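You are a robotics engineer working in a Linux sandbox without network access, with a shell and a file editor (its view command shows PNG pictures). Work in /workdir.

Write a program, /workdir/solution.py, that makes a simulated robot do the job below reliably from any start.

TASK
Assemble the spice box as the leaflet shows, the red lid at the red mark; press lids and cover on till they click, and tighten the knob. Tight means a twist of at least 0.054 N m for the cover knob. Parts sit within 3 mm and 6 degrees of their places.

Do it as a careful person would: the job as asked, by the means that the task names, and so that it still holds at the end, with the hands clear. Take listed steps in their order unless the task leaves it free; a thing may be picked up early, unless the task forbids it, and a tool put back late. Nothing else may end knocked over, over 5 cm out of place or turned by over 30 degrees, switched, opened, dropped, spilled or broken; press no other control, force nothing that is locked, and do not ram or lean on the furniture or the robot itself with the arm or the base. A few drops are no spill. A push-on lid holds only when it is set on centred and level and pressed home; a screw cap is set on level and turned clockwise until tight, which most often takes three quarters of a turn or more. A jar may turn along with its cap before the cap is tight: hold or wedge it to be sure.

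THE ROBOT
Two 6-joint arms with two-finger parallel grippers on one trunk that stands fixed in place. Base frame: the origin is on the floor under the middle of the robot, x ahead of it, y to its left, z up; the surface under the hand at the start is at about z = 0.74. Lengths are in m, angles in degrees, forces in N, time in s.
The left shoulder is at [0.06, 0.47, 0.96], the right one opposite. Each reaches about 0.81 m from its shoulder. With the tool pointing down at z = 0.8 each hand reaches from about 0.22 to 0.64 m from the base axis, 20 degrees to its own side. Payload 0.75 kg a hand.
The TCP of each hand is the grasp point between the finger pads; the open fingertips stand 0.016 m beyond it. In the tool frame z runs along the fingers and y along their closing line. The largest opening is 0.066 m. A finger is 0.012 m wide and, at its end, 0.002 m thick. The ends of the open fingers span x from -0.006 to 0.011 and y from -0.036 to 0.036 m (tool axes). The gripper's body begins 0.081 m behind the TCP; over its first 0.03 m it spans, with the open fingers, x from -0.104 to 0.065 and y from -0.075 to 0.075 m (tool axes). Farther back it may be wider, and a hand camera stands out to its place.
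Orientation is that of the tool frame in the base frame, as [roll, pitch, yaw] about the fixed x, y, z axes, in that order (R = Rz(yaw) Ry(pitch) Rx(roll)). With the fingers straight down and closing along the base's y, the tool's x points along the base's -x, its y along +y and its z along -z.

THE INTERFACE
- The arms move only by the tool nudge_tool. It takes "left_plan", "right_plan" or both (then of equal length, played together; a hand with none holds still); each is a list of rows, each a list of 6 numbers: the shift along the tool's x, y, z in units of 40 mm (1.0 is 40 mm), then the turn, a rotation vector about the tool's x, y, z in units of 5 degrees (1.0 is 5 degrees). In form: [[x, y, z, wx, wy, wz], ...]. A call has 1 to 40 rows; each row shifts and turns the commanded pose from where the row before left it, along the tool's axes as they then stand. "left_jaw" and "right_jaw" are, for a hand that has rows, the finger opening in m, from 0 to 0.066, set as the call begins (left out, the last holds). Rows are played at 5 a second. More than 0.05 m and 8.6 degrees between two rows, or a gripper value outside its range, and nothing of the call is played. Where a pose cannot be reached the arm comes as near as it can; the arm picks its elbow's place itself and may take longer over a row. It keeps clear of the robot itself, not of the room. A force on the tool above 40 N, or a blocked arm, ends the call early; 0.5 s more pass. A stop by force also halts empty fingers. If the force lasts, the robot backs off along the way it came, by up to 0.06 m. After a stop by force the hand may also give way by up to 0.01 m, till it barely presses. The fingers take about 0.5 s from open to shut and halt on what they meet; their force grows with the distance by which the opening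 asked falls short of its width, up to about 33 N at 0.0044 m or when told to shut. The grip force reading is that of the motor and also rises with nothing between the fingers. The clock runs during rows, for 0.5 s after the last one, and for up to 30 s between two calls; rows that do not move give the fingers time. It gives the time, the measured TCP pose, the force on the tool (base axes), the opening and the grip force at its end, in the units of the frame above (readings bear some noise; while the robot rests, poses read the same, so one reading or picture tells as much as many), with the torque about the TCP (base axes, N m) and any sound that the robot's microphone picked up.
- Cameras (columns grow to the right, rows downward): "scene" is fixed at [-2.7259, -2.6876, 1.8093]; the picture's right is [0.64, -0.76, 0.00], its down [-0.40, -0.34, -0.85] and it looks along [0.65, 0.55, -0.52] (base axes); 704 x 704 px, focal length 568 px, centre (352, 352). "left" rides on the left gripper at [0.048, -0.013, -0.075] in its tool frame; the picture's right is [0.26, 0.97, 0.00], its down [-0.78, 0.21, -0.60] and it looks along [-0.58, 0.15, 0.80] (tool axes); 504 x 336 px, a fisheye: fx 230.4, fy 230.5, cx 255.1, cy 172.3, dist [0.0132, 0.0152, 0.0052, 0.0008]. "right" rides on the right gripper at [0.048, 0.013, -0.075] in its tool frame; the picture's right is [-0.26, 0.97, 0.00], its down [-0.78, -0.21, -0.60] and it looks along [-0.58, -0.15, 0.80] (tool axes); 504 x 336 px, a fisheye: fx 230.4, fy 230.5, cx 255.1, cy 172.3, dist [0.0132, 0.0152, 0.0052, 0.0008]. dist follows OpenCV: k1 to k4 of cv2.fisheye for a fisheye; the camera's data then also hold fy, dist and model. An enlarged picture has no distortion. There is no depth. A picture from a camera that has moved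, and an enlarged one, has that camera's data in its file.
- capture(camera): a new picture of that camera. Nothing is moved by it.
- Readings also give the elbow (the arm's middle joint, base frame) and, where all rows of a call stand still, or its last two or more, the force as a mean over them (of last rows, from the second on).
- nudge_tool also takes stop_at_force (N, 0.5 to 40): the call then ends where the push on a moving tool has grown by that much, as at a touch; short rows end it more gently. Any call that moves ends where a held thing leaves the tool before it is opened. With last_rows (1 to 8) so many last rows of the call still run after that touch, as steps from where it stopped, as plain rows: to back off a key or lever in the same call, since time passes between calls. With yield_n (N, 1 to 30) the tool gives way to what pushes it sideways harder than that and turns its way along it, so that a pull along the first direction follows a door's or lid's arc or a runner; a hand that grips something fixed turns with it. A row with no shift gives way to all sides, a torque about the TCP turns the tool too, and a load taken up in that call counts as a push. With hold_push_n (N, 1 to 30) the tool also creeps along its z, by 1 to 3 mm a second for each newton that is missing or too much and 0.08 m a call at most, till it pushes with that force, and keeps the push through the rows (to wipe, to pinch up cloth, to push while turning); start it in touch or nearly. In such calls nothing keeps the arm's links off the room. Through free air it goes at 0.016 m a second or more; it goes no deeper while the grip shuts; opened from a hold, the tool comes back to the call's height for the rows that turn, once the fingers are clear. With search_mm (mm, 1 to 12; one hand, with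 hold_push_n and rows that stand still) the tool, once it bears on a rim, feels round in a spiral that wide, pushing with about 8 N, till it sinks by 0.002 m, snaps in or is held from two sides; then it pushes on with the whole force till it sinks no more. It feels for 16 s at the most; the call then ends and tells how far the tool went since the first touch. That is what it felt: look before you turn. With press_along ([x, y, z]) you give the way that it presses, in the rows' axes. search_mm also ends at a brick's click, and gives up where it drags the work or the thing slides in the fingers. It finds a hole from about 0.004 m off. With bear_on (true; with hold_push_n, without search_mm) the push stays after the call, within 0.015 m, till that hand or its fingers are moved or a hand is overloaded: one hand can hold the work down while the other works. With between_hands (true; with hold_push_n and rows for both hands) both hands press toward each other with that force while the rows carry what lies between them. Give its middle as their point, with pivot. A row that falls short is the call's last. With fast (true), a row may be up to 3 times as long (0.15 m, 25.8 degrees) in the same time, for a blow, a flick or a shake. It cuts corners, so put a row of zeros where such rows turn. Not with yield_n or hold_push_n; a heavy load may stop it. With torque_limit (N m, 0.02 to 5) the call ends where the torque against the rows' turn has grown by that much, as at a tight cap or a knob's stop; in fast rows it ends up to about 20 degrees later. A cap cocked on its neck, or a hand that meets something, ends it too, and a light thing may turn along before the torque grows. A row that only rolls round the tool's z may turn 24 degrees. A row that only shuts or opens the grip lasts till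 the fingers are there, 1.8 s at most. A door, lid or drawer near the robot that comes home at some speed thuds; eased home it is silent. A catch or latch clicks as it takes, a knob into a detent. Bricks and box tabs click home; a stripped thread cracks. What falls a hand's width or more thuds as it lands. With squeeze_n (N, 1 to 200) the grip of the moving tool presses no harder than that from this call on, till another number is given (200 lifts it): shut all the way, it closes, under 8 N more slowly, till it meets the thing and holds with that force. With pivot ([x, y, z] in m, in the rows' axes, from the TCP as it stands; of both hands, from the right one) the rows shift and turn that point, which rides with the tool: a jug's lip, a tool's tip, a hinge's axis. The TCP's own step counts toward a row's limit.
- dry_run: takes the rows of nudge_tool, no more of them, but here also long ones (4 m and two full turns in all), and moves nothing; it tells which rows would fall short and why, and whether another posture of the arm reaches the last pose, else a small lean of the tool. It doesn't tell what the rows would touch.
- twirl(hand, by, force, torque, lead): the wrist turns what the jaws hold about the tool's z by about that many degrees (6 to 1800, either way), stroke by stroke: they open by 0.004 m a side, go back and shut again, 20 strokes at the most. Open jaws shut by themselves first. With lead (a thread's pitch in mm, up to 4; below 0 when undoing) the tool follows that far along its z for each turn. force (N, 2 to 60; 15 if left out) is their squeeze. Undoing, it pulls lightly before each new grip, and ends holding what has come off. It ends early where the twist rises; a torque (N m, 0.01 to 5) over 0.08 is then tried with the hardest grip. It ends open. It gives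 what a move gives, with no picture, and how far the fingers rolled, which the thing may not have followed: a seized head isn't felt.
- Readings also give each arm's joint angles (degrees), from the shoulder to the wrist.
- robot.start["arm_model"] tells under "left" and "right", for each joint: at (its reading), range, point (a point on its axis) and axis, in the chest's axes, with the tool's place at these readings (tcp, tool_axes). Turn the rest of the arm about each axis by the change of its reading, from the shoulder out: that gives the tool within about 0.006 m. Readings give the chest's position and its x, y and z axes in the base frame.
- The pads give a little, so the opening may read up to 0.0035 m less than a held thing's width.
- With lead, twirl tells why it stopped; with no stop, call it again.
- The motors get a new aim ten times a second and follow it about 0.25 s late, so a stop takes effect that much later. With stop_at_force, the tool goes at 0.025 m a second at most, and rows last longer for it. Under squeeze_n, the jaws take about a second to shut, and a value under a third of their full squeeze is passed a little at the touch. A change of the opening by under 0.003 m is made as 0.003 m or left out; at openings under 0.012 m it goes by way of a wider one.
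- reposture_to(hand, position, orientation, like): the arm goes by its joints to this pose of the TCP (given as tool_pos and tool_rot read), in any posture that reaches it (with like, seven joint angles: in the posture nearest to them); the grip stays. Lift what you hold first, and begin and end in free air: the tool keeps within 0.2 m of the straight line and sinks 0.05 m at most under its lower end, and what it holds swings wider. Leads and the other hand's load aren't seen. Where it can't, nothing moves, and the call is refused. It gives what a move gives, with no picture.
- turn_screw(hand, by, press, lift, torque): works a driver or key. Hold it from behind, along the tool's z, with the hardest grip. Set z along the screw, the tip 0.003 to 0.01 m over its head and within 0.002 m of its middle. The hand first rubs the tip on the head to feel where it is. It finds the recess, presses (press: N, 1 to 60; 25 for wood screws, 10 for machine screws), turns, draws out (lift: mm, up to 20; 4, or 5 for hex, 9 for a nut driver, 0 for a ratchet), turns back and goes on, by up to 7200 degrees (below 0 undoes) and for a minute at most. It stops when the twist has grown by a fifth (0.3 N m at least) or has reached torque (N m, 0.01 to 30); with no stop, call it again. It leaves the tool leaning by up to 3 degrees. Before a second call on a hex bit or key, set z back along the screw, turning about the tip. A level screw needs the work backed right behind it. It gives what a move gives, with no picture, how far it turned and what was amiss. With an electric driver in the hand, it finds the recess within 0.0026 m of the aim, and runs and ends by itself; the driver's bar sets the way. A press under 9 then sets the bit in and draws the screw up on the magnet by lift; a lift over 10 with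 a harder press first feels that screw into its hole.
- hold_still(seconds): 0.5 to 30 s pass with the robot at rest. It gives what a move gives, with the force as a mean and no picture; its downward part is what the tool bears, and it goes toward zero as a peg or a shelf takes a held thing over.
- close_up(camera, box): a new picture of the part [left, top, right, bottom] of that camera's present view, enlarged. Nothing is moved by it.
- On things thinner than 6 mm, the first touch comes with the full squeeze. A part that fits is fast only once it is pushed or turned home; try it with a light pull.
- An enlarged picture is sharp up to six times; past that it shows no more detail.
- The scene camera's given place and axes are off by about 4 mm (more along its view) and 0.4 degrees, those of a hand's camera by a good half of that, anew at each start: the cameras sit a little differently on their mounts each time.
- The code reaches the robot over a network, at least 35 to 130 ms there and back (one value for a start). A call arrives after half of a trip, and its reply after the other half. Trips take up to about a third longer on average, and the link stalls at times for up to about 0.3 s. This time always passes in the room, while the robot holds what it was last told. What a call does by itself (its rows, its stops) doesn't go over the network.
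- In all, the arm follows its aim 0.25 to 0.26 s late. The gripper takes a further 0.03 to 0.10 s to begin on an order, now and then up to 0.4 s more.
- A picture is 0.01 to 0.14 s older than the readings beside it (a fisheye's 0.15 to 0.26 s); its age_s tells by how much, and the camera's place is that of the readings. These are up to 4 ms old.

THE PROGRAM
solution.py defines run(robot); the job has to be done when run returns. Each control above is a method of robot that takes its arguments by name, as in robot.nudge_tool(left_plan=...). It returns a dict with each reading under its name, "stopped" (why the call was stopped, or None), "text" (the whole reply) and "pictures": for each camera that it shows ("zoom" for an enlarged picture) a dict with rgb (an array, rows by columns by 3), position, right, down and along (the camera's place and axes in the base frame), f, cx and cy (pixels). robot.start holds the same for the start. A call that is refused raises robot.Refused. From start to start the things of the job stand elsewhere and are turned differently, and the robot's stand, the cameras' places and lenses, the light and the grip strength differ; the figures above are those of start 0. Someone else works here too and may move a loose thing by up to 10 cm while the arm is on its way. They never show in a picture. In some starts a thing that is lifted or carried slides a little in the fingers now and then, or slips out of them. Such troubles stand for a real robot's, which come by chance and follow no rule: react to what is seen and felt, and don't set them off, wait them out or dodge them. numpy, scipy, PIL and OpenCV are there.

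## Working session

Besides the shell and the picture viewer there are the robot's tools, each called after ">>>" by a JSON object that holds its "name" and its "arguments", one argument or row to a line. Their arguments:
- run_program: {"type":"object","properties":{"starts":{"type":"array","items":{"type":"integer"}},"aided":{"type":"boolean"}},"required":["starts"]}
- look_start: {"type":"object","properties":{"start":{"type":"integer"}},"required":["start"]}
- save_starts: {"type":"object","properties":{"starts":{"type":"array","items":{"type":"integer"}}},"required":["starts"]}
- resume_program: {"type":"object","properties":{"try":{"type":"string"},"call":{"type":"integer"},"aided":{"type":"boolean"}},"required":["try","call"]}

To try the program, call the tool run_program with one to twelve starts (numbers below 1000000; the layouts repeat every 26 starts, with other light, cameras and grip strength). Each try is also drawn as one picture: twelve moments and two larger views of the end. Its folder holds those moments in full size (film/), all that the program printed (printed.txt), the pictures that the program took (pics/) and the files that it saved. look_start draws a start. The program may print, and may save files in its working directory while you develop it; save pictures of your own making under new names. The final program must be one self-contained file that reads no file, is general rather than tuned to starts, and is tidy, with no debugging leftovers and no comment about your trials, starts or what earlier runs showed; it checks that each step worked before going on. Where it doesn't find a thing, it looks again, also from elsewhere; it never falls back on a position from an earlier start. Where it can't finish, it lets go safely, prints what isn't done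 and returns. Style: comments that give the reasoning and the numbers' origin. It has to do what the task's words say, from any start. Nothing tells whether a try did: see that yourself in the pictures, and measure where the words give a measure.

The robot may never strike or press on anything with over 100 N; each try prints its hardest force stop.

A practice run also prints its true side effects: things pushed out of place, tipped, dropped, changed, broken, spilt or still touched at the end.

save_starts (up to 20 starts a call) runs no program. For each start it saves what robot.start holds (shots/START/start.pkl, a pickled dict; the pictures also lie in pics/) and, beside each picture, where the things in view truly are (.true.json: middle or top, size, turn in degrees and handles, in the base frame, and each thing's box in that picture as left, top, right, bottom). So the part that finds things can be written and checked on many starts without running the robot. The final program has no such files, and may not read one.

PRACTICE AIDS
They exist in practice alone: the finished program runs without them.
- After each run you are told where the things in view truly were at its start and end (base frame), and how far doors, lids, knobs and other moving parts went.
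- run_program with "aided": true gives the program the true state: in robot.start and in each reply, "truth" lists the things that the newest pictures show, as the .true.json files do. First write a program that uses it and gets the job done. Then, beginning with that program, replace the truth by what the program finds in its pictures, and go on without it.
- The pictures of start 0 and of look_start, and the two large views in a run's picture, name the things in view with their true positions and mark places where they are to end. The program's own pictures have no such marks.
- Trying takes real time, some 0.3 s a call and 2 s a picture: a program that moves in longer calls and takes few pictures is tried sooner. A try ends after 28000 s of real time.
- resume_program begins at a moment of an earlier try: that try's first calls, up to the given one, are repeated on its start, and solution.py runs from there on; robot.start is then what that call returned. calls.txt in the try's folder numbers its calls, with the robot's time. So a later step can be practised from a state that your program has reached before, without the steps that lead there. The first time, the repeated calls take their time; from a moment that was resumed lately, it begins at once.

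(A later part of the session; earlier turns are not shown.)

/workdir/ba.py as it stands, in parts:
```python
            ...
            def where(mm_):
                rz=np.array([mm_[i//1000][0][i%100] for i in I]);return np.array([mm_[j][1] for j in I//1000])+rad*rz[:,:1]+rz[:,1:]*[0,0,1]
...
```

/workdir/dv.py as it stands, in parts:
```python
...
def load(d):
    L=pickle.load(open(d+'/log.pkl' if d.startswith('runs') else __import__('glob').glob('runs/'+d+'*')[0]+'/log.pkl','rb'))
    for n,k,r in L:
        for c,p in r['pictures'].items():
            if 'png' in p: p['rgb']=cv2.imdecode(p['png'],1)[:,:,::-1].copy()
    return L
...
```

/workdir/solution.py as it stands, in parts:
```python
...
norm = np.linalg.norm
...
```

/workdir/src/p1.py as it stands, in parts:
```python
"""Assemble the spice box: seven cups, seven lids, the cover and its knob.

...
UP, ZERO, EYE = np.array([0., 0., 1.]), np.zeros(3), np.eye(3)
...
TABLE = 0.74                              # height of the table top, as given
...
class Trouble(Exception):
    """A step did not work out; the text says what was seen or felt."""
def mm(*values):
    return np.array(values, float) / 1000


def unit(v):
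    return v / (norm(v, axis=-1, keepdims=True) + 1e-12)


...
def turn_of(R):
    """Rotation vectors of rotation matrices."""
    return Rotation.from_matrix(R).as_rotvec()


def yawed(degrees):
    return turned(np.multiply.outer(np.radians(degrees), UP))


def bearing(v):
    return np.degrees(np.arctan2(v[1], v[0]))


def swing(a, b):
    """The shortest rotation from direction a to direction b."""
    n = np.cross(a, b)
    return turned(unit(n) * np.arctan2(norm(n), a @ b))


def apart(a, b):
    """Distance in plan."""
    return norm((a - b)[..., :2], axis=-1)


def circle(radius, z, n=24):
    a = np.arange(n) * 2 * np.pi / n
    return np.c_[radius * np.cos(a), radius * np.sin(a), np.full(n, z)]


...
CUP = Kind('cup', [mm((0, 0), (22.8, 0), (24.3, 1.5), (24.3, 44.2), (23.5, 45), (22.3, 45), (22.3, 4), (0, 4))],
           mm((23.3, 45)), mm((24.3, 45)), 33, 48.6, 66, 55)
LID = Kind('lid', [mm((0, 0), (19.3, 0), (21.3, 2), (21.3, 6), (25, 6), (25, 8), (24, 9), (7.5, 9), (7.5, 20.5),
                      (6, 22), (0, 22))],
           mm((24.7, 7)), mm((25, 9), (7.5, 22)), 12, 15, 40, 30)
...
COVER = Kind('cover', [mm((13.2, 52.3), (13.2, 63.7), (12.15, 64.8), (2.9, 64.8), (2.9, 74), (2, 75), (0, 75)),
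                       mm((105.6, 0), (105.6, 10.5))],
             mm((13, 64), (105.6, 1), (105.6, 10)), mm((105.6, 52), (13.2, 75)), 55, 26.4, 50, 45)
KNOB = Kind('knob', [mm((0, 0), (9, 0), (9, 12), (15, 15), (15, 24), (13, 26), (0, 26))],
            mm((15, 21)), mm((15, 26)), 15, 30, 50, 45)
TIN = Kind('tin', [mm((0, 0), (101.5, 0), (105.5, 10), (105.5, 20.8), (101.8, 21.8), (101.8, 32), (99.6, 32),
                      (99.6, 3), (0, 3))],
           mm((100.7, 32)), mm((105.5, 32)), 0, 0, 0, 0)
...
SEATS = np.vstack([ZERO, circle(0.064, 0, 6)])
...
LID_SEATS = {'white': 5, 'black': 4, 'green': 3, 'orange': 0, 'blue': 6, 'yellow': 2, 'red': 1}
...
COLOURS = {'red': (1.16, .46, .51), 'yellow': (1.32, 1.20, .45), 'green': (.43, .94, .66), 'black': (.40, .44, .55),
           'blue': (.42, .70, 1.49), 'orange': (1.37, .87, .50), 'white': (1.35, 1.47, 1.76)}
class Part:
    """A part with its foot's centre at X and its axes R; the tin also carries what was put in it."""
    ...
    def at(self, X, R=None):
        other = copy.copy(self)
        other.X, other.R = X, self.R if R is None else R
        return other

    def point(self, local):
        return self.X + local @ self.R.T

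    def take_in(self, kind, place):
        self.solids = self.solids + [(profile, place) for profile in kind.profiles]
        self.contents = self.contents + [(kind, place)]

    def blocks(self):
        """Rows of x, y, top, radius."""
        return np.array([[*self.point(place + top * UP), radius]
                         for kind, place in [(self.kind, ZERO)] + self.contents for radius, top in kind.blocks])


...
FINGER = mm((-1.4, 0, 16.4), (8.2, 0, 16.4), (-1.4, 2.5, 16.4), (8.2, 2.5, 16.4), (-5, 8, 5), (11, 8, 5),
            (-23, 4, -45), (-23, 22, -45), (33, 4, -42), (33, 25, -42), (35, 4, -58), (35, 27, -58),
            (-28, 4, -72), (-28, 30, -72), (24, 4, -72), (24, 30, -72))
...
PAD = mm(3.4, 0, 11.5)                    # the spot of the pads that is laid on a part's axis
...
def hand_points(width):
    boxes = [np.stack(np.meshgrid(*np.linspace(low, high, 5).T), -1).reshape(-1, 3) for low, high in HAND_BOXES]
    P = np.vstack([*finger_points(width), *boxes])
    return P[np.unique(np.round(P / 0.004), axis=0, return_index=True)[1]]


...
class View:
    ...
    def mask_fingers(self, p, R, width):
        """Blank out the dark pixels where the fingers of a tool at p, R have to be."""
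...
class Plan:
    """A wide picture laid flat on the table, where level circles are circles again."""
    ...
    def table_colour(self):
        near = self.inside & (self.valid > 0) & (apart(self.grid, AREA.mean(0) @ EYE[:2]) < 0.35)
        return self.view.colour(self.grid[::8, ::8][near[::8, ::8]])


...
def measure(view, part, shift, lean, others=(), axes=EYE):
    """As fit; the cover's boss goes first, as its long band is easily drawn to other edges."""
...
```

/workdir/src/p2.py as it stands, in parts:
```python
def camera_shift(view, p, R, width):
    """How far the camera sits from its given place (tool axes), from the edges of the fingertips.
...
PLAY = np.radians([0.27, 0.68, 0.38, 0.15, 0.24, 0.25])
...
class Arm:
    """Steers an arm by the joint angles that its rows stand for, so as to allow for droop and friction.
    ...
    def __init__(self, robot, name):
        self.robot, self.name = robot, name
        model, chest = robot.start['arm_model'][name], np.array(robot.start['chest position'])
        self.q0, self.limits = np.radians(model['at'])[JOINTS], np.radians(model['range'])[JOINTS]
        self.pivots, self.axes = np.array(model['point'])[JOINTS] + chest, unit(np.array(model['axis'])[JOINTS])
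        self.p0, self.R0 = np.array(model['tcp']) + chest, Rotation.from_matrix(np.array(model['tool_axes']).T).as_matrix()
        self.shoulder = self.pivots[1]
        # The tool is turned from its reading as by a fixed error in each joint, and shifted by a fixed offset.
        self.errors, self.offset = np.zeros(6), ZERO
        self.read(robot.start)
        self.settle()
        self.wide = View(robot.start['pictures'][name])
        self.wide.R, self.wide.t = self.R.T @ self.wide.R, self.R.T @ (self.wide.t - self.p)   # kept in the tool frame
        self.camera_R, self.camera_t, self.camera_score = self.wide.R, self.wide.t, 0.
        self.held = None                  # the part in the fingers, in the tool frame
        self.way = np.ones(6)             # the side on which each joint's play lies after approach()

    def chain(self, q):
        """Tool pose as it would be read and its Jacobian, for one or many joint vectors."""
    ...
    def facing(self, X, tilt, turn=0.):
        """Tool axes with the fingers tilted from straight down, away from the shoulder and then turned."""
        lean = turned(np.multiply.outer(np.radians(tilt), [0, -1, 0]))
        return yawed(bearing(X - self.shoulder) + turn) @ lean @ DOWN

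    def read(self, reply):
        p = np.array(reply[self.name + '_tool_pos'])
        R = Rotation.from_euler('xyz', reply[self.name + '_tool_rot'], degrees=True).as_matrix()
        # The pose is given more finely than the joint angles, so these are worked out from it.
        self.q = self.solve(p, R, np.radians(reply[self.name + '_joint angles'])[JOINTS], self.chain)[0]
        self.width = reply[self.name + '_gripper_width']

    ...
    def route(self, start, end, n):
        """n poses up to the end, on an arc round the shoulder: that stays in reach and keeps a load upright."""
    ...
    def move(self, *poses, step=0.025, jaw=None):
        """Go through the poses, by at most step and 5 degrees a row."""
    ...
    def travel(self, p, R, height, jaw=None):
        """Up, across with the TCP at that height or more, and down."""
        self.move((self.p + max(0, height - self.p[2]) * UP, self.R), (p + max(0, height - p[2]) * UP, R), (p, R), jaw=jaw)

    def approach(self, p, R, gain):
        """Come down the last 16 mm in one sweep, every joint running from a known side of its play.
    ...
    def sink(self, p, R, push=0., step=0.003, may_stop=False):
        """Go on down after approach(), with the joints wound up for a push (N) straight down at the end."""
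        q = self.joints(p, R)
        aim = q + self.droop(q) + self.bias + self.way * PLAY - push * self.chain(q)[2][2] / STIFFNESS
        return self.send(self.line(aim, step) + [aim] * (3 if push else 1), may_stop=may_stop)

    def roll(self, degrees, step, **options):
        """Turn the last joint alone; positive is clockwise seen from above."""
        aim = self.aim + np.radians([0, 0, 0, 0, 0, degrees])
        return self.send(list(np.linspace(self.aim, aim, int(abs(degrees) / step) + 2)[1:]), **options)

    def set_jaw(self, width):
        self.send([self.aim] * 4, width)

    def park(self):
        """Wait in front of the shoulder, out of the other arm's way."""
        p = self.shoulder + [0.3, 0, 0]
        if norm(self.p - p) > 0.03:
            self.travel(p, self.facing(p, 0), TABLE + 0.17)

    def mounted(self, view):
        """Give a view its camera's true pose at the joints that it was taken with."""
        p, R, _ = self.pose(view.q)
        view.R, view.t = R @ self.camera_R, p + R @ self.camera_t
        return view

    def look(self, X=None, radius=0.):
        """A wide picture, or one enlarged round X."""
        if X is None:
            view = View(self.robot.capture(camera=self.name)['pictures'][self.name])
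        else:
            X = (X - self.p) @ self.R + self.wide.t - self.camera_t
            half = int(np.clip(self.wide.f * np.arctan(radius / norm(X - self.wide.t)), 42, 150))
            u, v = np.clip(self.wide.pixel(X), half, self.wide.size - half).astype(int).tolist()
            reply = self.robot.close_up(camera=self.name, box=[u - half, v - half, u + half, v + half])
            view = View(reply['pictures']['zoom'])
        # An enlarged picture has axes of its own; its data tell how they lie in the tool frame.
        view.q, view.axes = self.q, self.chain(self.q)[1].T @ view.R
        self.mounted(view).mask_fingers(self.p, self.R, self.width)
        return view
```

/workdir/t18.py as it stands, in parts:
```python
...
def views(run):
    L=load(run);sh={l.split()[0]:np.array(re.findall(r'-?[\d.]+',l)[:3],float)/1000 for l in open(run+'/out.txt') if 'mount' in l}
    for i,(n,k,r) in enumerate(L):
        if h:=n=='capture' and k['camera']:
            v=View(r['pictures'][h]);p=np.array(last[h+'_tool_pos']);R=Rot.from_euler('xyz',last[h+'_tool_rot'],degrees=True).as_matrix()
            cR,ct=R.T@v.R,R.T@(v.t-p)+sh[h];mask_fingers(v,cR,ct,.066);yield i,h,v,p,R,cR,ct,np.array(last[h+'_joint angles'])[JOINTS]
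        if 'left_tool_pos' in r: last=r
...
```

```bash
cd /workdir/src && python3 - <<'EOF'
s=open('p2.py').read()
s=s.replace("""        # An enlarged picture has axes of its own; its data tell how they lie in the tool frame.
        view.q, view.axes = self.q, self.chain(self.q)[1].T @ view.R
        self.mounted(view).mask_fingers(self.p, self.R, self.width)
        return view
""","""        view.q = self.q
        self.mounted(view).mask_fingers(self.p, self.R, self.width)
        return view

    def check_camera(self):
        \"\"\"Find where the camera really sits on the hand; the best of several tries is kept.\"\"\"
        view = self.look(self.p - 0.005 * self.R[:, 2], 0.036)
        view.mask[:] = True
        view.t = self.p + self.R @ self.wide.t
        shift, score = camera_shift(view, self.p, self.R, self.width)
        if score > self.camera_score:
            self.camera_t, self.camera_score = self.wide.t + shift, score

    def face(self, X, tilt, turn, distance=0.28):
        \"\"\"Bring the camera that far from X, with X 18 degrees off the fingers' line, where they hide least.\"\"\"
        R = self.facing(X, tilt, turn)
        p = X - R @ (self.camera_t + distance * np.array([-0.31, 0, 0.95]))
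        # If that is out of reach, take the nearest place on the line from the shoulder that is not.
        shifts = np.array(sorted(np.arange(-0.3, 0.2, 0.02), key=abs))
        places = p + np.outer(shifts, unit((X - self.shoulder) * [1, 1, 0]))
        strain = self.strain(places, np.broadcast_to(R, (len(places), 3, 3)))
        self.travel(places[np.argmax(strain < 0.2)], R, TABLE + 0.15)
""")
s=s.replace("self.camera_R, self.camera_t, self.camera_score = self.wide.R, self.wide.t, 0.","self.camera_t, self.camera_score = self.wide.t, 0.")
s=s.replace("view.R, view.t = R @ self.camera_R, p + R @ self.camera_t","view.R, view.t = R @ self.wide.R, p + R @ self.camera_t")
open('p2.py','w').write(s)
EOF
cat > p3.py <<'EOF'


# ------------------------------------------------------------------ the job

# Heights of a part's foot over the tin's, measured in pictures: where it first meets its seat, and home.
CUP_ENTRY, CUP_HOME = mm(15, 4)
LID_ENTRY, LID_HOME = mm(49, 43)
COVER_ENTRY, COVER_HOME = mm(33, 20.3)
KNOB_ENTRY, KNOB_ON_STUD, KNOB_HOME = COVER_HOME + mm(75, 70.5, 64.8)
PUSHES = (8, 18, 28, 38)                  # N; a push fit takes up to about 25, and the robot stops at 40
TWIST = 0.1                               # N m; nearly twice the 0.054 asked, as the reading is rough
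TILTS, TURNS = np.meshgrid(np.arange(-10, 46, 5), np.arange(-90, 91, 10), indexing='ij')
# Where to look for things: four spots on the left half of the area, and their mirror images on the right.
SPOTS = np.array([[0.42, 0.06, TABLE], [0.60, 0.10, TABLE], [0.58, 0.32, TABLE], [0.33, 0.27, TABLE]])
WANTED = [(CUP, None)] * 7 + [(LID, colour) for colour in LID_SEATS] + [(COVER, None), (KNOB, None)]
FOUND = 0.4                               # share of its outline: parts show 0.45 to 0.75, look-alikes under 0.35


def grip_point(kind, X, R):
    """TCP for tool axes R with the pads on the axis of a part standing at X, the fingertips at its grip height."""
    p = X - R @ PAD
    p[..., 2] = X[2] + kind.grip - (R @ FINGER[:2].T)[..., 2, :].min(-1)
    return p


def colour_name(view, points, table):
    """The lid colour seen at the points, if any. The nearest two, red and orange, are 0.6 apart on this scale."""
    seen = np.log((view.colour(points) + 20) / (table + 20))
    misses = {name: norm(seen - np.log(colour)) for name, colour in COLOURS.items()}
    name = min(misses, key=misses.get)
    return name if misses[name] < 0.4 else None


def upright(part, about):
    """The part stood upright without moving its point 'about'."""
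    R = swing(part.R[:, 2], UP) @ part.R
    return part.at(part.point(about) - R @ about, R)


class Job:
    def __init__(self, robot):
        self.arms = [Arm(robot, 'right'), Arm(robot, 'left')]
        self.arm = self.arms[0]           # the one at work; the other is parked
        self.tin = None
        self.loose = []                   # parts that lie about
        self.ground = []                  # points where things were seen standing: between them there is table
        self.origin = None                # where the held part was taken from

    def use(self, arm):
        if arm is not self.arm:
            self.arm.park()
        self.arm = arm
        return arm

    def things(self, but=None):
        return [thing for thing in (self.tin, *self.loose) if thing is not but]

    def near(self, part):
        """The things that may hide some of the part."""
        return [thing for thing in self.things() if 0.02 < apart(thing.X, part.X) < thing.kind.radius + 0.15]

    # -------------------------------------------------------------- finding things

    def rounds(self):
        """Go from spot to spot, then again turned to either side."""
        for turn in (0, 35, -35):
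            for arm in sorted(self.arms, key=lambda arm: arm is not self.arm):
                for X in SPOTS * [1, np.sign(arm.shoulder[1]), 1]:
                    self.use(arm).face(X, 5, turn)
                    yield

    def sight_tin(self, lean):
        """The tin as the hand now sees it, turned to its red mark, and the picture; None if it is not in sight."""
        view, guesses = self.arm.look(), []
        for guess in Plan(view).tin():
            if self.tin:                  # it looks the same every sixth of a turn, but what is in it does not
                sixths = np.round((bearing(self.tin.R[:, 0]) - bearing(guess.R[:, 0])) / 60)
                guess = self.tin.at(guess.X, guess.R @ yawed(60 * sixths))
            guesses.append(fit(view, guess, 4, (lean, lean, 3)))
        tin = max(guesses, key=lambda guess: guess.score, default=None)
        if tin is None or tin.score < FOUND:
            return None, None
        view = self.arm.look(tin.X + 0.02 * UP, 0.125)
        tin = fit(view, tin, 2, (lean, lean, 1))
        # The mark is a 36 mm long red stretch of the rim; steel and table have a redness under 0.1.
        mark = np.c_[np.full(9, 100.7), np.linspace(-10, 10, 9), np.full(9, 32)] / 1000
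        red, green, _ = np.array([view.colour(tin.point(mark @ R.T)) for R in yawed(np.arange(6) * 60)]).T
        redness = np.nan_to_num((red - green) / (red + green + 20))
        if redness.max() > 0.2:
            tin.R = tin.R @ yawed(60 * redness.argmax())
        elif not self.tin:
            return None, None
        return (tin, view) if tin.score > FOUND else (None, None)

    def find_tin(self, lean):
        for _ in self.rounds():
            tin, _ = self.sight_tin(lean)
            if tin:
                self.tin = upright(tin, ZERO)
                return
        raise Trouble('the tin was not found')

    def calibrate(self):
        """Learn how each tool is off its readings: the tin must come out upright and in one place in all views."""
        sightings = []
        for arm in sorted(self.arms, key=lambda arm: arm is not self.arm):
            count = 0
            for tilt, turn in ((5, 0), (10, 45), (30, 0), (10, -45), (20, -20), (20, 20), (0, 20)):
                self.use(arm).face(self.tin.X, tilt, turn, 0.25)
                if arm.camera_score < 0.85:
                    arm.check_camera()
                tin, view = self.sight_tin(3)
                if tin:
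                    sightings.append([arm, view, view.R.T @ (tin.X - view.t), view.R.T @ tin.R])
                    count += 1
                if count == 4:
                    break
            if count < 2:
                raise Trouble(f'the {arm.name} hand did not get the tin in sight')

        def misses(x):
            # Scales: what the task gives for the errors, and how well one picture tells the tin's pose.
            for arm, values in zip(self.arms, x[:18].reshape(2, 9)):
                arm.errors, arm.offset = np.radians(2.5) * values[:6], 0.004 * values[6:]
            self.tin = self.tin.at(np.r_[x[18:20], TABLE], yawed(x[20]))
            result = [x[:18]]
            for arm, view, X, R in sightings:
                arm.mounted(view)
                result += [(view.t + view.R @ X - self.tin.X) / 0.002,
                           np.degrees(turn_of(view.R @ R @ self.tin.R.T)) / [0.5, 0.5, 0.3]]
            return np.concatenate(result)
        x = np.r_[np.zeros(18), self.tin.X[:2], bearing(self.tin.R[:, 0])]
        for _ in range(2):                # the second time the fits start from upright, where they go wrong least
            x = least_squares(misses, x, loss='soft_l1', f_scale=2, x_scale='jac').x
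            misses(x)
            for sighting in sightings:
                view = sighting[1]
                tin = fit(view, self.tin.at(view.t + view.R @ sighting[2]), 2, 0.7)
                sighting[2:] = view.R.T @ (tin.X - view.t), view.R.T @ tin.R

    def missing(self):
        wanted = WANTED[len(self.tin.contents):]
        for part in self.loose:
            if (part.kind, part.colour) in wanted:
                wanted.remove((part.kind, part.colour))
        return wanted

    def scan(self):
        """Add the parts in sight: round edges name places, and an enlarged picture of each decides."""
        plan = Plan(self.arm.look())
        table = plan.table_colour()
        # Lids go first, as their colours tell them from all else. The numbers are the least that
        # the rings of true parts score, and how many places are worth an enlarged picture.
        for kind, least, most in ((LID, 0.6, 9), (COVER, 0.22, 2), (KNOB, 0.5, 2), (CUP, 0.33, 9)):
            for X in plan.places(kind, least):
                part = Part(kind, X)
                if any(apart(X, thing.X) < kind.radius + thing.kind.radius - 0.006 for thing in self.things()):
                    continue
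                if kind is LID:
                    part.colour = colour_name(plan.view, part.point(circle(0.017, 0.009)), table)
                if kind is KNOB and colour_name(plan.view, part.point(circle(0.008, 0.026)), table) != 'black':
                    continue
                if (kind, part.colour) not in self.missing() or most == 0:
                    continue
                most -= 1
                part = measure(self.look_at(part), part, 4, 0.5, self.near(part))
                if part.score > FOUND:
                    self.loose.append(part.at(np.r_[part.X[:2], TABLE], EYE))

    def survey(self):
        """Map the loose parts afresh."""
        self.loose = []
        for _ in self.rounds():
            self.scan()
            if not self.missing():
                break
        self.ground += [thing.point(circle(thing.kind.radius, 0, 12))[:, :2] for thing in self.things()]

    def look_at(self, part):
        return self.arm.look(part.point(part.kind.height / 2 * UP), part.kind.radius + 0.025)

    # -------------------------------------------------------------- choosing a grip

    def costs(self, arm, kind, X, opening, but=None):
        """How awkward it is to hold a part standing at X with each tilt and turn; infinite if it cannot be done."""
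        R = arm.facing(X, TILTS.ravel(), TURNS.ravel())
        p = grip_point(kind, X, R)
        # A little tilt keeps the hand's front camera off the leaflet; much of it gives a poor, flat view.
        cost = ((TILTS.ravel() - 10) / 35) ** 2 + (TURNS.ravel() / 60) ** 2
        cost += np.maximum(arm.strain(p, R), arm.strain(p + 0.09 * UP, R))
        able = np.isfinite(cost)
        P = p[able, None] + hand_points(opening) @ R[able].swapaxes(1, 2)
        for block in np.vstack([thing.blocks() for thing in self.things(but)]):
            if able.any() and apart(block, X) < block[3] + 0.2:
                gap = np.hypot(np.maximum(apart(P, block[:3]) - block[3], 0), np.maximum(P[..., 2] - block[2], 0)).min(1)
                cost[able] += np.where(gap > 0.002, 2 * np.maximum(0, 1 - gap / 0.012) ** 2, np.inf)
        return cost.reshape(TILTS.shape)

    def leg(self, arm, part, X, but):
        """The best way for an arm to take the part to X: cost, arm, and the tool's axes at both ends."""
        take = self.costs(arm, part.kind, part.X, part.kind.opening, but)
        put = self.costs(arm, part.kind, X, part.kind.release, but)
        total = take.min(1) + put.min(1)  # the tilt has to be the same at both ends
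        i = total.argmin()
        return (total[i], arm, arm.facing(part.X, TILTS[i, 0], TURNS[i, take[i].argmin()]),
                arm.facing(X, TILTS[i, 0], TURNS[i, put[i].argmin()]))

    def free_spots(self, part):
        """Bare places on the table round the tin, those first that both arms reach best."""
        spots = np.vstack([self.tin.X + circle(TIN.radius + part.kind.radius + gap, 0, 36) for gap in (0.025, 0.06)])
        spots[:, 2] = TABLE
        free = Delaunay(np.vstack(self.ground)).find_simplex(spots[:, :2]) >= 0
        for thing in self.things(part):
            free &= apart(spots, thing.X) > thing.kind.radius + part.kind.radius + 0.02
        return sorted(spots[free], key=lambda X: max(apart(X, arm.shoulder) for arm in self.arms))

    def choose(self, parts, X):
        """Which part to take to X and how. If no arm reaches both ends well, it first goes to a spot between."""
        parts = sorted(parts, key=lambda part: apart(part.X, X))[:3]
        plans = [(*self.leg(arm, part, X, part), part, None) for part in parts for arm in self.arms]
        if min(plan[0] for plan in plans) > 4:
            part = parts[0]
            for spot in self.free_spots(part)[:8]:
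                for first, second in (self.arms, self.arms[::-1]):
                    cost, *how = self.leg(first, part, spot, part)
                    if cost < np.inf:     # a second grip is reckoned as bad as a tilt of 45 degrees
                        plans.append((cost + 2 + self.leg(second, part.at(spot), X, part)[0], *how, part, spot))
        cost, *plan = min(plans, key=lambda plan: plan[0])
        if cost == np.inf:
            raise Trouble(f'there is no way to take the {parts[0].kind.name} to its place')
        return plan

    # -------------------------------------------------------------- taking and carrying

    def headroom(self):
        """A height at which the TCP of an empty hand passes over everything."""
        return max(thing.blocks()[:, 2].max() for thing in self.things()) + 0.05

    def sight(self, part, shift):
        found = measure(self.look_at(part), part, shift, 0.5, self.near(part))
        if found.score < FOUND:
            raise Trouble(f'the {part.kind.name} is not to be seen where it was')
        return upright(found, part.kind.grip * UP)

    def pick(self, part, R):
        arm, kind = self.arm, part.kind
        above = (kind.height - kind.grip + 0.008) * UP                # the fingertips 8 mm over its top
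        arm.travel(grip_point(kind, part.X, R) + above + 0.027 * UP, R, self.headroom(), kind.opening)
        seen = self.sight(part, 5)
        for _ in range(4):                # a second look also shows whether it still stands where it did
            arm.approach(grip_point(kind, seen.X, R) + above, R, 0.8)
            seen = self.sight(seen, 2)
            if apart(arm.p, grip_point(kind, seen.X, R)) < 0.002:
                break
        else:
            raise Trouble(f'the hand does not come to rest over the {kind.name}')
        arm.sink(grip_point(kind, seen.X, R), R, step=0.005)
        arm.set_jaw(0)
        if not -0.005 < arm.width - kind.width < 0.002:               # the pads give by up to 3.5 mm
            raise Trouble(f'the fingers closed to {arm.width:.4f} m, which is not the {kind.name}')
        self.loose.remove(part)
        self.origin = seen.X, R
        arm.held = seen.at(arm.R.T @ (seen.X - arm.p), arm.R.T)
        arm.move((arm.p + 0.02 * UP, R), step=0.01)
        self.in_hand(arm.look(arm.p, kind.radius + 0.03), 3)

    def in_hand(self, view, doubt):
        """Measure the held part. The fingers centre it and square it, but it may slide and swivel between them."""
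        arm, kind = self.arm, self.arm.held.kind
        R = swing(arm.held.R[:, 2], unit(arm.held.R[:, 2] * [1, 0, 1])) @ arm.held.R
        X = arm.held.point(kind.grip * UP) * [1, 0, 1] - kind.grip * R[:, 2]
        swivel = 0.1 if kind is KNOB else doubt                       # too little of the knob shows to tell its lean
        part = measure(view, arm.held.at(arm.p + arm.R @ X, arm.R @ R), (doubt, 0.25, doubt), (0.2, swivel, 0.2), axes=arm.R)
        arm.held = part.at(arm.R.T @ (part.X - arm.p), arm.R.T @ part.R)
        return part

    def holding_at(self, X, R):
        """The tool pose, with axes near R, that has the held part upright with its foot at X."""
        R = swing(R @ self.arm.held.R[:, 2], UP) @ R
        return X - R @ self.arm.held.X, R

    def carry(self, X, R):
        """Take the held part's foot to X, 25 mm over what stands on the way."""
        arm = self.arm
        p, R = self.holding_at(X, R)
        way = np.array([point for point, _ in arm.route((arm.p, arm.R), (p, R), 40)])
        tops = [block[2] for thing in self.things() for block in thing.blocks()
                if apart(way, block[:3]).min() < block[3] + arm.held.kind.radius + 0.04]
        arm.travel(p, R, max([TABLE, *tops]) + 0.025 + p[2] - X[2])

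    def let_go(self, opening):
        arm = self.arm
        arm.held = None
        arm.set_jaw(opening)
        arm.move((arm.p + 0.04 * UP, arm.R), step=0.01)

    def set_down(self, X, R):
        """Stand the held part on the table."""
        arm, part = self.arm, self.arm.held
        self.carry(X + 0.025 * UP, R)
        self.in_hand(arm.look(arm.p, part.kind.radius + 0.03), 2)
        arm.approach(*self.holding_at(X + 0.008 * UP, R), 0.8)
        arm.sink(*self.holding_at(X, R), push=2)
        self.let_go(part.kind.release)
        part = self.sight(part.at(X, EYE), 4)
        self.loose.append(part)

    # -------------------------------------------------------------- fitting parts

    def offset(self, place, doubt):
        """From one picture of both: the held part's foot less a place in the tin."""
        kind = self.arm.held.kind
        view = self.arm.look(self.tin.point(place) + 0.01 * UP, {COVER: 0.16, KNOB: 0.08}.get(kind, 0.11))
        part = self.in_hand(view, 1)
        tin = fit(view, self.tin, doubt, (0.6, 0.6, doubt / 2), [part])
        if tin.score < 0.3:
            raise Trouble('the tin is not to be seen where it was')
        self.tin = upright(tin, place)
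        return part.X - tin.point(place)

    def line_up(self, place, R):
        """Bring the held part's foot 4 mm over a place in the tin, to within the 1 mm that the chamfers take up."""
        for attempt in range(7):
            self.arm.approach(*self.holding_at(self.tin.point(place) + 0.004 * UP, R), 0.4 if attempt else 0.8)
            if norm(self.offset(place, 1.5)[:2]) < 0.001:
                return
        raise Trouble(f'the {self.arm.held.kind.name} does not come in line with its place')

    def lower(self, place, R):
        """Let a cup or the knob down; it is in if its foot gets to the place."""
        for push in (0, 5):
            self.arm.sink(*self.holding_at(self.tin.point(place), R), push)
            miss = self.offset(place, 1.5)
            if miss[2] < 0.0022 and norm(miss[:2]) < 0.002:
                return True
        return False

    def press(self, place, R):
        """Push a lid or the cover on, harder each time, till it snaps."""
        pose = self.holding_at(self.tin.point(place) + 0.001 * UP, R)
        for push in PUSHES:
            reply = self.arm.sink(*pose, push, may_stop=True)
            if reply['stopped'] or 'snap' in reply['text']:
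                break
        return 'snap' in reply['text']

    def install(self, seat, entry, home, R):
        arm, kind = self.arm, self.arm.held.kind
        entry, home = seat + entry * UP, seat + home * UP
        self.carry(self.tin.point(entry) + {CUP: 0.045, COVER: 0.04}.get(kind, 0.028) * UP, R)
        self.offset(entry, 4)
        for _ in range(3):
            self.line_up(entry, R)
            if self.press(home, R) if kind in (LID, COVER) else self.lower(home, R):
                break
        else:
            raise Trouble(f'the {kind.name} does not go home')
        arm.sink(*self.holding_at(self.tin.point(home), R))           # no push is left when the fingers open
        self.let_go(kind.release)
        self.check(kind, home)

    def check(self, kind, home):
        """See that the part has stayed in its place, and count it to the tin."""
        view = self.arm.look(self.tin.point(home + kind.height / 2 * UP), kind.radius + 0.06)
        part = Part(kind, self.tin.point(home))
        self.tin = upright(fit(view, self.tin, 2.5, (0.6, 0.6, 1), [part]), home)
        part = measure(view, part.at(self.tin.point(home)), 1.5, 0.6, [self.tin])
        if part.score < 0.3 or norm(part.X - self.tin.point(home)) > 0.003:
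            raise Trouble(f'the {kind.name} is not seen in its place')
        self.tin.take_in(kind, home)

    def add(self, kind, colour, seat, entry, home):
        """Fetch a part and fit it."""
        spot = ZERO
        while spot is not None:
            parts = [part for part in self.loose if (part.kind, part.colour) == (kind, colour)]
            if not parts:
                raise Trouble(f'the {kind.name} was not found')
            arm, R_take, R_put, part, spot = self.choose(parts, self.tin.point(seat + home * UP))
            self.use(arm)
            self.pick(part, R_take)
            if spot is None:
                self.install(seat, entry, home, R_put)
            else:
                self.set_down(spot, R_put)

    def tighten(self):
        """Screw the knob down by strokes of the last joint, with the hand upright on the stud's axis."""
        # The fingertips stay 12 mm over the boss, so the pads cover the knob's rim all the way down.
        place = (KNOB_HOME + 0.012 + FINGER[0, 2]) * UP
        X = self.tin.point(place)
        arm = self.use(min(self.arms, key=lambda arm: apart(X, arm.shoulder)))
        R = arm.facing(X, 0)
        arm.travel(X + 0.045 * UP, R, self.headroom(), KNOB.opening)
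        for attempt in range(6):
            self.knob_height(4 if attempt == 0 else 1.5)
            if attempt and apart(arm.p, self.tin.point(place)) < 0.001:
                break
            arm.approach(self.tin.point(place) + 0.024 * UP, R, 0.4 if attempt else 0.8)
        arm.sink(self.tin.point(place), R)
        arm.aim = arm.aim - arm.way * PLAY                            # the joints' friction alone holds the pose
        stops = 0
        for _ in range(14):               # the knob needs six turns of its 1 mm thread: eight strokes
            arm.set_jaw(KNOB.release)
            arm.roll(-150 - np.degrees(arm.q[5]), 20)
            arm.set_jaw(0)
            before = arm.q[5]
            reply = arm.roll(*((20, 2) if stops else (290, 10)), torque_limit=TWIST, may_stop=True)
            stops = stops + 1 if 'torque' in (reply['stopped'] or '') else 0
            if stops == 2:                # it also resists a slow twist from a fresh grip
                break
        self.let_go(KNOB.opening)
        if stops < 2 or self.knob_height(3) > KNOB_HOME + 0.002:
            raise Trouble('the knob is not tight')

    def knob_height(self, doubt):
        box = self.tin.at(self.tin.X)
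        box.solids = box.solids[:-1]
        knob = Part(KNOB, box.point((KNOB_ON_STUD + KNOB_HOME) / 2 * UP))
        view = self.arm.look(knob.X, 0.08)
        box = upright(fit(view, box, doubt, (0.6, 0.6, 4), [knob]), KNOB_HOME * UP)
        self.tin = self.tin.at(box.X, box.R)
        knob = fit(view, knob.at(box.point((KNOB_ON_STUD + KNOB_HOME) / 2 * UP)), (0.7, 0.7, 3), 0.3, [box])
        if box.score < 0.3 or knob.score < 0.3:
            raise Trouble('the knob is not seen on the cover')
        return knob.X[2] - box.X[2]

    # -------------------------------------------------------------- the whole

    def free_hand(self):
        """Put back what the hand holds, and rise."""
        arm = self.arm
        if arm.held:
            self.set_down(*self.origin)
        else:
            self.let_go(max(arm.width, 0.03) + 0.008 if arm.width < 0.055 else 0.066)

    def steps(self):
        yield 'the centre cup', lambda: self.add(CUP, None, SEATS[0], CUP_ENTRY, CUP_HOME)
        # Far seats first, so that the camera behind the hand has a free view.
        for k, seat in enumerate(sorted(SEATS[1:], key=lambda seat: -apart(self.tin.point(seat), self.arms[1].shoulder))):
            yield f'outer cup {k + 1}', lambda: self.add(CUP, None, seat, CUP_ENTRY, CUP_HOME)
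        for colour, seat in LID_SEATS.items():
            yield f'the {colour} lid', lambda: self.add(LID, colour, SEATS[seat], LID_ENTRY, LID_HOME)
        yield 'the cover', lambda: self.add(COVER, None, ZERO, COVER_ENTRY, COVER_HOME)
        yield 'the knob', lambda: self.add(KNOB, None, ZERO, KNOB_ENTRY, KNOB_ON_STUD)
        yield 'tightening the knob', self.tighten

    def run(self):
        for arm in self.arms:
            arm.park()
            arm.check_camera()
        self.find_tin(3)
        self.calibrate()
        self.survey()
        for name, step in self.steps():
            for attempt in range(4):
                try:
                    step()
                    break
                except Trouble as trouble:
                    print(f'{name}: {trouble}')
                    self.free_hand()
                    self.find_tin(0.6)
                    self.survey()
            else:
                raise Trouble(f'{name} is not done')
        self.arm.park()
        print('The spice box is assembled.')


def run(robot):
    Job(robot).run()
EOF
cat > dev.py <<'EOF'


# ---- development wrapper: logs every call ----
import pickle as _pk, re as _re, sys as _sys, traceback as _tb, time as _time
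np.set_printoptions(suppress=True, linewidth=170, precision=1, floatmode='fixed')
_S = dict(n=0, shot=0, truth={}, log=[], job=None)
class _Log:
    def __init__(s, robot):
        s._r = robot; s.start = robot.start; s.Refused = robot.Refused
        s._add('start', {}, robot.start)
    def _add(s, name, k, r):
        d = {a: b for a, b in r.items() if a != 'pictures'}
        d['pictures'] = {c: {a: b for a, b in p.items() if a != 'rgb'} for c, p in r.get('pictures', {}).items()}
        for c, p in r.get('pictures', {}).items():
            if c != 'scene' and name != 'nudge_tool':
                d['pictures'][c]['png'] = cv2.imencode('.jpg', p['rgb'][:, :, ::-1], [1, 97])[1]
                p['n'] = _S['n']
        if 'truth' in r: _S['truth'] = r['truth']
        _S['log'].append((name, k, d))
    def __getattr__(s, name):
        f = getattr(s._r, name)
        def g(**k):
            r = f(**k); _S['n'] += 1
            s._add(name, k, r)
            ex = [l for l in r['text'].split('\n') if not _re.match(r'(clock|left_|right_|chest|\w+ joints allow|[\d.]+ times|picture)', l) and l.strip()]
            ex = [l for l in ex if l != 'taken']
            if ex or r.get('stopped'): print('   #%d' % _S['n'], r.get('stopped') or '', ' / '.join(ex)[:300])
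            return r
        return g
_fit = fit
_FITS = []
def fit(view, part, shift, lean, others=(), axes=EYE, starts=24):
    f = _fit(view, part, shift, lean, others, axes, starts)
    t = ''
    T = [o for o in _S['truth'] if o['name'].endswith(part.kind.name)]
    if T:
        o = min(T, key=lambda o: apart(np.array(o['centre']), f.X))
        t = 'T%s' % ((f.X - [*o['centre'][:2], o['foot_top_z'][0]]) * 1000).round().astype(int) + (' tilt%d' % o['tilt'] if o['tilt'] else '')
    print('    #%d fit %s %.2f d%s lean%s %s' % (view.picture.get('n', 0), part.colour or part.kind.name, f.score, (f.X - part.X) * 1000, np.degrees(f.R[:2, 2]), t))
    _FITS.append((view.picture.get('n', 0), view.R, view.t, f.kind.name, f.X, f.R, f.solids, f.score, part.X, part.R, shift, lean, axes, [(o.X, o.R, o.solids) for o in others]))
    return f
def _wrap(cls, name, before=None, after=None):
    f = getattr(cls, name)
    def g(self, *a, **k):
        if before: print(before(self, *a, **k))
        r = f(self, *a, **k)
        if after: print(after(self, r, *a, **k))
        return r
    setattr(cls, name, g)
def _tt(arm, R, X): return '%.0f/%.0f' % (np.degrees(np.arccos(-R[2, 2])), (bearing(-R[:, 0]) - bearing(X - arm.shoulder) + 180) % 360 - 180)
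_wrap(Arm, 'check_camera', after=lambda s, r: ' camera %s %s %.2f' % (s.name, (s.camera_t - s.wide.t) * 1000, s.camera_score))
_wrap(Job, 'calibrate', after=lambda s, r: 'CAL ' + ' '.join('%s %s %s' % (a.name, np.degrees(a.errors), a.offset * 1000) for a in s.arms) + ' tin %s %.1f' % (s.tin.X * 1000, bearing(s.tin.R[:, 0])))
_wrap(Job, 'scan', before=lambda s: '  scan #%d %s' % (_S['n'], s.arm.name))
_wrap(Job, 'survey', before=lambda s: 'SURVEY #%d' % _S['n'], after=lambda s, r: 'SURVEYED #%d missing %s' % (_S['n'], [(k.name, c) for k, c in s.missing()]))
_wrap(Job, 'choose', after=lambda s, r, parts, X: 'PLAN #%d %s %s %s take %s put %s %s' % (_S['n'], r[3].colour or r[3].kind.name, (r[3].X[:2] * 1000).round().astype(int), r[0].name, _tt(r[0], r[1], r[3].X), _tt(r[0], r[2], X if r[4] is None else r[4]), '' if r[4] is None else 'RELAY %s' % (r[4] * 1000)))
_wrap(Job, 'pick', after=lambda s, r, *a: '  picked w%.1f held %s' % (s.arm.width * 1000, s.arm.held.X * 1000))
_wrap(Job, 'offset', after=lambda s, r, *a: '  offset %s' % (r * 1000))
_wrap(Job, 'knob_height', after=lambda s, r, *a: '  knob height %.1f' % ((r - COVER_HOME) * 1000))
_wrap(Arm, 'sink', after=lambda s, r, p, R, push=0, **k: '  sink push %s err %s F%s' % (push, (s.p - p) * 1000, np.array(r[s.name + '_force'])))
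_wrap(Arm, 'roll', after=lambda s, r, d, *a, **k: '  roll %.0f J6 %.0f M %.2f p %s' % (d, np.degrees(s.q[5]), r[s.name + '_wrist_torque'][2], s.p * 1000))
_run = run
def run(robot):
    L = _Log(robot)
    out = _sys.stdout; _sys.stdout = open('out.txt', 'w')
    t0 = _time.process_time()
    try: _run(L)
    except Exception: _tb.print_exc(file=_sys.stdout)
    finally:
        print('calls', _S['n'], 'cpu %.0f' % (_time.process_time() - t0))
        _sys.stdout.close(); _sys.stdout = out
        _pk.dump(_S['log'], open('log.pkl', 'wb')); _pk.dump(_FITS, open('fits.pkl', 'wb'))
        print(''.join(l for l in open('out.txt') if l[0].islower() or l.startswith('The'))[-500:])
EOF
cd ..; cat > mk.sh <<'EOF'
cat src/p1.py src/p2.py src/p3.py > clean.py
cat clean.py src/dev.py > solution.py && python3 -c "import solution"
EOF
sh mk.sh; python3 -m pyflakes clean.py 2>/dev/null
cat > t26.py <<'EOF'
import pickle,time
from clean import *
class Rb:
    start=pickle.load(open('shots/0/start.pkl','rb'))
j=Job(Rb);a=j.arms[1]
import json,glob
T={}
for f in glob.glob('shots/0/pics/*.true.json'):
    for o in json.load(open(f))['things']: T[(o['name'],tuple(o['centre']))]=o
for (n,c),o in T.items():
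    X=np.r_[c[:2],TABLE];k={'cup':CUP,'lid':LID,'tin':TIN,'cover':COVER,'knob':KNOB}.get(n.split()[-1])
    if k is TIN: j.tin=Part(TIN,X)
    elif k: j.loose.append(Part(k,X,colour=n.split()[0] if k is LID else None))
j.ground=[t.point(circle(t.kind.radius,0,12))[:,:2] for t in j.things()]
print(len(hand_points(.05)))
def _tt(arm, R, X): return '%.0f/%.0f' % (np.degrees(np.arccos(-R[2, 2])), (bearing(-R[:, 0]) - bearing(X - arm.shoulder) + 180) % 360 - 180)
def add(kind,colour,seat,entry,home):
    X=j.tin.point(seat+home*UP)
    while True:
        t=time.time();arm,R1,R2,part,spot=j.choose([p for p in j.loose if (p.kind,p.colour)==(kind,colour)],X)
        print(kind.name,colour,part.X,arm.name,_tt(arm,R1,part.X),_tt(arm,R2,X if spot is None else spot),spot,'%.1f s'%(time.time()-t))
        if spot is None: break
        part.X=spot
    j.loose.remove(part);j.tin.take_in(kind,seat+home*UP)
j.add=add;j.tighten=lambda:0
for n,s in j.steps():
    try: s()
    except IndexError: print('no',n)
EOF
python3 t26.py
```

```text
1049Traceback (most recent call last):
  File "/workdir/t26.py", line 27, in <module>
    try: s()
         ~^^
  File "/workdir/clean.py", line 1158, in <lambda>
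    yield 'the centre cup', lambda: self.add(CUP, None, SEATS[0], CUP_ENTRY, CUP_HOME)
                                    ~~~~~~~~^^^^^^^^^^^^^^^^^^^^^^^^^^^^^^^^^^^^^^^^^^
  File "/workdir/t26.py", line 20, in add
    t=time.time();arm,R1,R2,part,spot=j.choose([p for p in j.loose if (p.kind,p.colour)==(kind,colour)],X)
                                      ~~~~~~~~^^^^^^^^^^^^^^^^^^^^^^^^^^^^^^^^^^^^^^^^^^^^^^^^^^^^^^^^^^^^
  File "/workdir/clean.py", line 939, in choose
    plans = [(*self.leg(arm, part, X, part), part, None) for part in parts for arm in self.arms]
               ~~~~~~~~^^^^^^^^^^^^^^^^^^^^
  File "/workdir/clean.py", line 920, in leg
    take = self.costs(arm, part.kind, part.X, part.kind.opening, but)
  File "/workdir/clean.py", line 913, in costs
    if able.any() and apart(block, X) < block[3] + 0.2:
                      ~~~~~^^^^^^^^^^
  File "/workdir/clean.py", line 65, in apart
    return norm((a - b)[..., :2], axis=-1)
                 ~~^~~
ValueError: operands could not be broadcast together with shapes (4,) (3,) 
```

```bash
cd /workdir; python3 - <<'EOF'
s=open('src/p1.py').read()
s=s.replace("return norm((a - b)[..., :2], axis=-1)","return norm(a[..., :2] - b[..., :2], axis=-1)")
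s=s.replace("AREA.mean(0) @ EYE[:2]","AREA.mean(0)")
open('src/p1.py','w').write(s)
s=open('src/p3.py').read()
s=s.replace("apart(P, block[:3])","apart(P, block)").replace("apart(way, block[:3])","apart(way, block)")
open('src/p3.py','w').write(s)
EOF
sh mk.sh; wc -l src/*; sed -i 's/^import pickle,time/import pickle,time,numpy;numpy.set_printoptions(precision=2,suppress=True)/' t26.py; python3 t26.py
```

```text
   72 src/dev.py
  445 src/p1.py
  274 src/p2.py
  473 src/p3.py
 1264 total
1049
cup None [0.33 0.17 0.74] left 10/0 10/0 None 1.0 s
cup None [0.48 0.22 0.74] left 20/0 20/0 None 1.0 s
cup None [0.45 0.3  0.74] left 15/0 15/10 None 0.8 s
cup None [0.24 0.17 0.74] right 30/0 30/-20 None 0.8 s
cup None [0.33 0.28 0.74] left 10/0 10/-20 None 0.9 s
cup None [0.56 0.36 0.74] left 10/0 10/10 None 0.6 s
cup None [0.24 0.27 0.74] left 5/0 5/-10 None 0.3 s
lid white [0.57 0.28 0.74] left 15/0 15/0 None 0.3 s
lid black [ 0.56 -0.01  0.74] right 35/30 35/-20 None 0.3 s
lid green [ 0.62 -0.29  0.74] right 20/0 20/0 None 0.3 s
lid orange [ 0.57 -0.18  0.74] right 10/0 10/0 None 0.4 s
lid blue [0.6  0.09 0.74] left 25/0 25/0 None 0.4 s
lid yellow [0.56 0.16 0.74] left 10/0 10/0 None 0.4 s
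lid red [ 0.59 -0.09  0.74] right 25/0 25/0 None 0.3 s
cover None [ 0.39 -0.23  0.74] right 15/0 15/0 None 0.4 sTraceback (most recent call last):
  File "/workdir/t26.py", line 27, in <module>
    try: s()
         ~^^
  File "/workdir/clean.py", line 1165, in <lambda>
    yield 'the knob', lambda: self.add(KNOB, None, ZERO, KNOB_ENTRY, KNOB_ON_STUD)
                              ~~~~~~~~^^^^^^^^^^^^^^^^^^^^^^^^^^^^^^^^^^^^^^^^^^^^
  File "/workdir/t26.py", line 20, in add
    t=time.time();arm,R1,R2,part,spot=j.choose([p for p in j.loose if (p.kind,p.colour)==(kind,colour)],X)
                                      ~~~~~~~~^^^^^^^^^^^^^^^^^^^^^^^^^^^^^^^^^^^^^^^^^^^^^^^^^^^^^^^^^^^^
  File "/workdir/clean.py", line 940, in choose
    if min(plan[0] for plan in plans) > 4:
       ~~~^^^^^^^^^^^^^^^^^^^^^^^^^^^
ValueError: min() iterable argument is empty
```

>>> {"name": "run_program", "arguments": {
  "starts": [0,3],
  "aided": true
}}

```text
start 0: the program ran to its end; ended at 506 s after 448 calls; force stops 0; side effects: none; picture: runs/025_start0/film.png
truly, at the start (base frame, m): spice tin middle [0.406, 0.014, 0.756], turned -91.0 degrees; spice cup middle [0.331, 0.172, 0.762], turned 104.0 degrees; spice cup middle [0.476, 0.222, 0.762], turned 6.0 degrees; spice cup middle [0.561, 0.364, 0.762], turned -8.0 degrees; spice cup middle [0.244, 0.273, 0.762], turned -89.0 degrees; spice cup middle [0.244, 0.171, 0.762], turned 20.0 degrees; spice cup middle [0.326, 0.284, 0.762], turned 157.0 degrees; spice cup middle [0.454, 0.296, 0.762], turned 158.0 degrees; red cup lid middle [0.594, -0.09, 0.751], turned -41.0 degrees; yellow cup lid middle [0.558, 0.164, 0.751], turned -93.0 degrees; green cup lid middle [0.624, -0.289, 0.751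], turned -92.0 degrees; black cup lid middle [0.557, -0.007, 0.751], turned -91.0 degrees; white cup lid middle [0.575, 0.282, 0.751], turned -89.0 degrees; blue cup lid middle [0.596, 0.088, 0.751], turned -79.0 degrees; orange cup lid middle [0.575, -0.182, 0.751], turned -147.0 degrees; clear cover middle [0.386, -0.227, 0.777], turned -86.0 degrees
truly, at the end (base frame, m): spice tin middle [0.407, 0.013, 0.756], turned -91.0 degrees; spice cup middle [0.407, 0.013, 0.766], turned 91.0 degrees; spice cup middle [0.437, -0.042, 0.766], turned -17.0 degrees; spice cup middle [0.561, 0.364, 0.762], turned -8.0 degrees; spice cup middle [0.244, 0.273, 0.762], turned -89.0 degrees; spice cup middle [0.244, 0.171, 0.762], turned 20.0 degrees; spice cup middle [0.326, 0.284, 0.762], turned 157.0 degrees; spice cup middle [0.471, 0.012, 0.766], turned 144.0 degrees; red cup lid middle [0.594, -0.09, 0.751], turned -41.0 degrees; yellow cup lid middle [0.558, 0.164, 0.751], turned -93.0 degrees; black cup lid middle [0.557, -0.007, 0.751], turned -91.0 degrees; white cup lid middle [0.575, 0.282, 0.751], turned -89.0 degrees; blue cup lid middle [0.596, 0.088, 0.751], turned -79.0 degrees; clear cover middle [0.386, -0.227, 0.777], turned -86.0 degrees; long rubber pad middle [0.335, 0.52, 0.757], turned -90.0 degrees; drum handle middle [0.395, 0.52, 0.778], turned -90.0 degrees
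the centre cup: the cup is not to be seen where it was
outer cup 3: the right arm was stopped: out of reach
outer cup 3: the right arm was stopped: out of reach
outer cup 3: the right arm was stopped: out of reach
outer cup 3: the right arm was stopped: out of reach
calls 448 cpu 76

start 3: the program ran to its end; ended at 806 s after 552 calls; force stops 0; side effects: none; picture: runs/025_start3/film.png
truly, at the start (base frame, m): spice tin middle [0.458, -0.044, 0.756], turned -92.0 degrees; spice cup middle [0.326, 0.338, 0.762], turned -81.0 degrees; spice cup middle [0.436, 0.154, 0.762], turned 53.0 degrees; spice cup middle [0.58, 0.285, 0.762], turned 97.0 degrees; spice cup middle [0.528, 0.128, 0.762], turned 53.0 degrees; spice cup middle [0.579, 0.215, 0.762], turned 93.0 degrees; spice cup middle [0.455, 0.288, 0.762], turned 125.0 degrees; spice cup middle [0.342, 0.178, 0.762], turned -41.0 degrees; red cup lid middle [0.631, -0.129, 0.751], turned -162.0 degrees; yellow cup lid middle [0.617, 0.112, 0.751], turned -84.0 degrees; green cup lid middle [0.689, -0.335, 0.751], turned -132.0 degrees; black cup lid middle [0.609, -0.039, 0.751], turned -99.0 degrees; white cup lid middle [0.655, 0.252, 0.751], turned -21.0 degrees; blue cup lid middle [0.623, 0.032, 0.751], turned -90.0 degrees; orange cup lid middle [0.591, -0.263, 0.751], turned -113.0 degrees; clear cover middle [0.409, -0.304, 0.777], turned -100.0 degrees
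truly, at the end (base frame, m): spice tin middle [0.458, -0.042, 0.756], turned -95.0 degrees; spice cup middle [0.43, 0.016, 0.766], turned -115.0 degrees; spice cup middle [0.493, 0.011, 0.766], turned 27.0 degrees; spice cup middle [0.521, -0.047, 0.766], turned 87.0 degrees; spice cup middle [0.459, -0.043, 0.766], turned 33.0 degrees; spice cup middle [0.421, -0.095, 0.766], turned 62.0 degrees; spice cup middle [0.394, -0.037, 0.766], turned 93.0 degrees; spice cup middle [0.485, -0.099, 0.766], turned -48.0 degrees; red cup lid middle [0.631, -0.129, 0.751], turned -162.0 degrees; yellow cup lid middle [0.617, 0.112, 0.751], turned -84.0 degrees; green cup lid middle [0.689, -0.335, 0.751], turned -132.0 degrees; black cup lid middle [0.609, -0.039, 0.751], turned -99.0 degrees; white cup lid middle [0.493, 0.011, 0.794], turned -43.0 degrees; blue cup lid middle [0.623, 0.032, 0.751], turned -90.0 degrees; orange cup lid middle [0.591, -0.263, 0.751], turned -113.0 degrees; clear cover middle [0.409, -0.304, 0.777], turned -100.0 degrees
the black lid: there is no way to take the lid to its place
the black lid: there is no way to take the lid to its place
the black lid: there is no way to take the lid to its place
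the black lid: there is no way to take the lid to its place
calls 552 cpu 108
```

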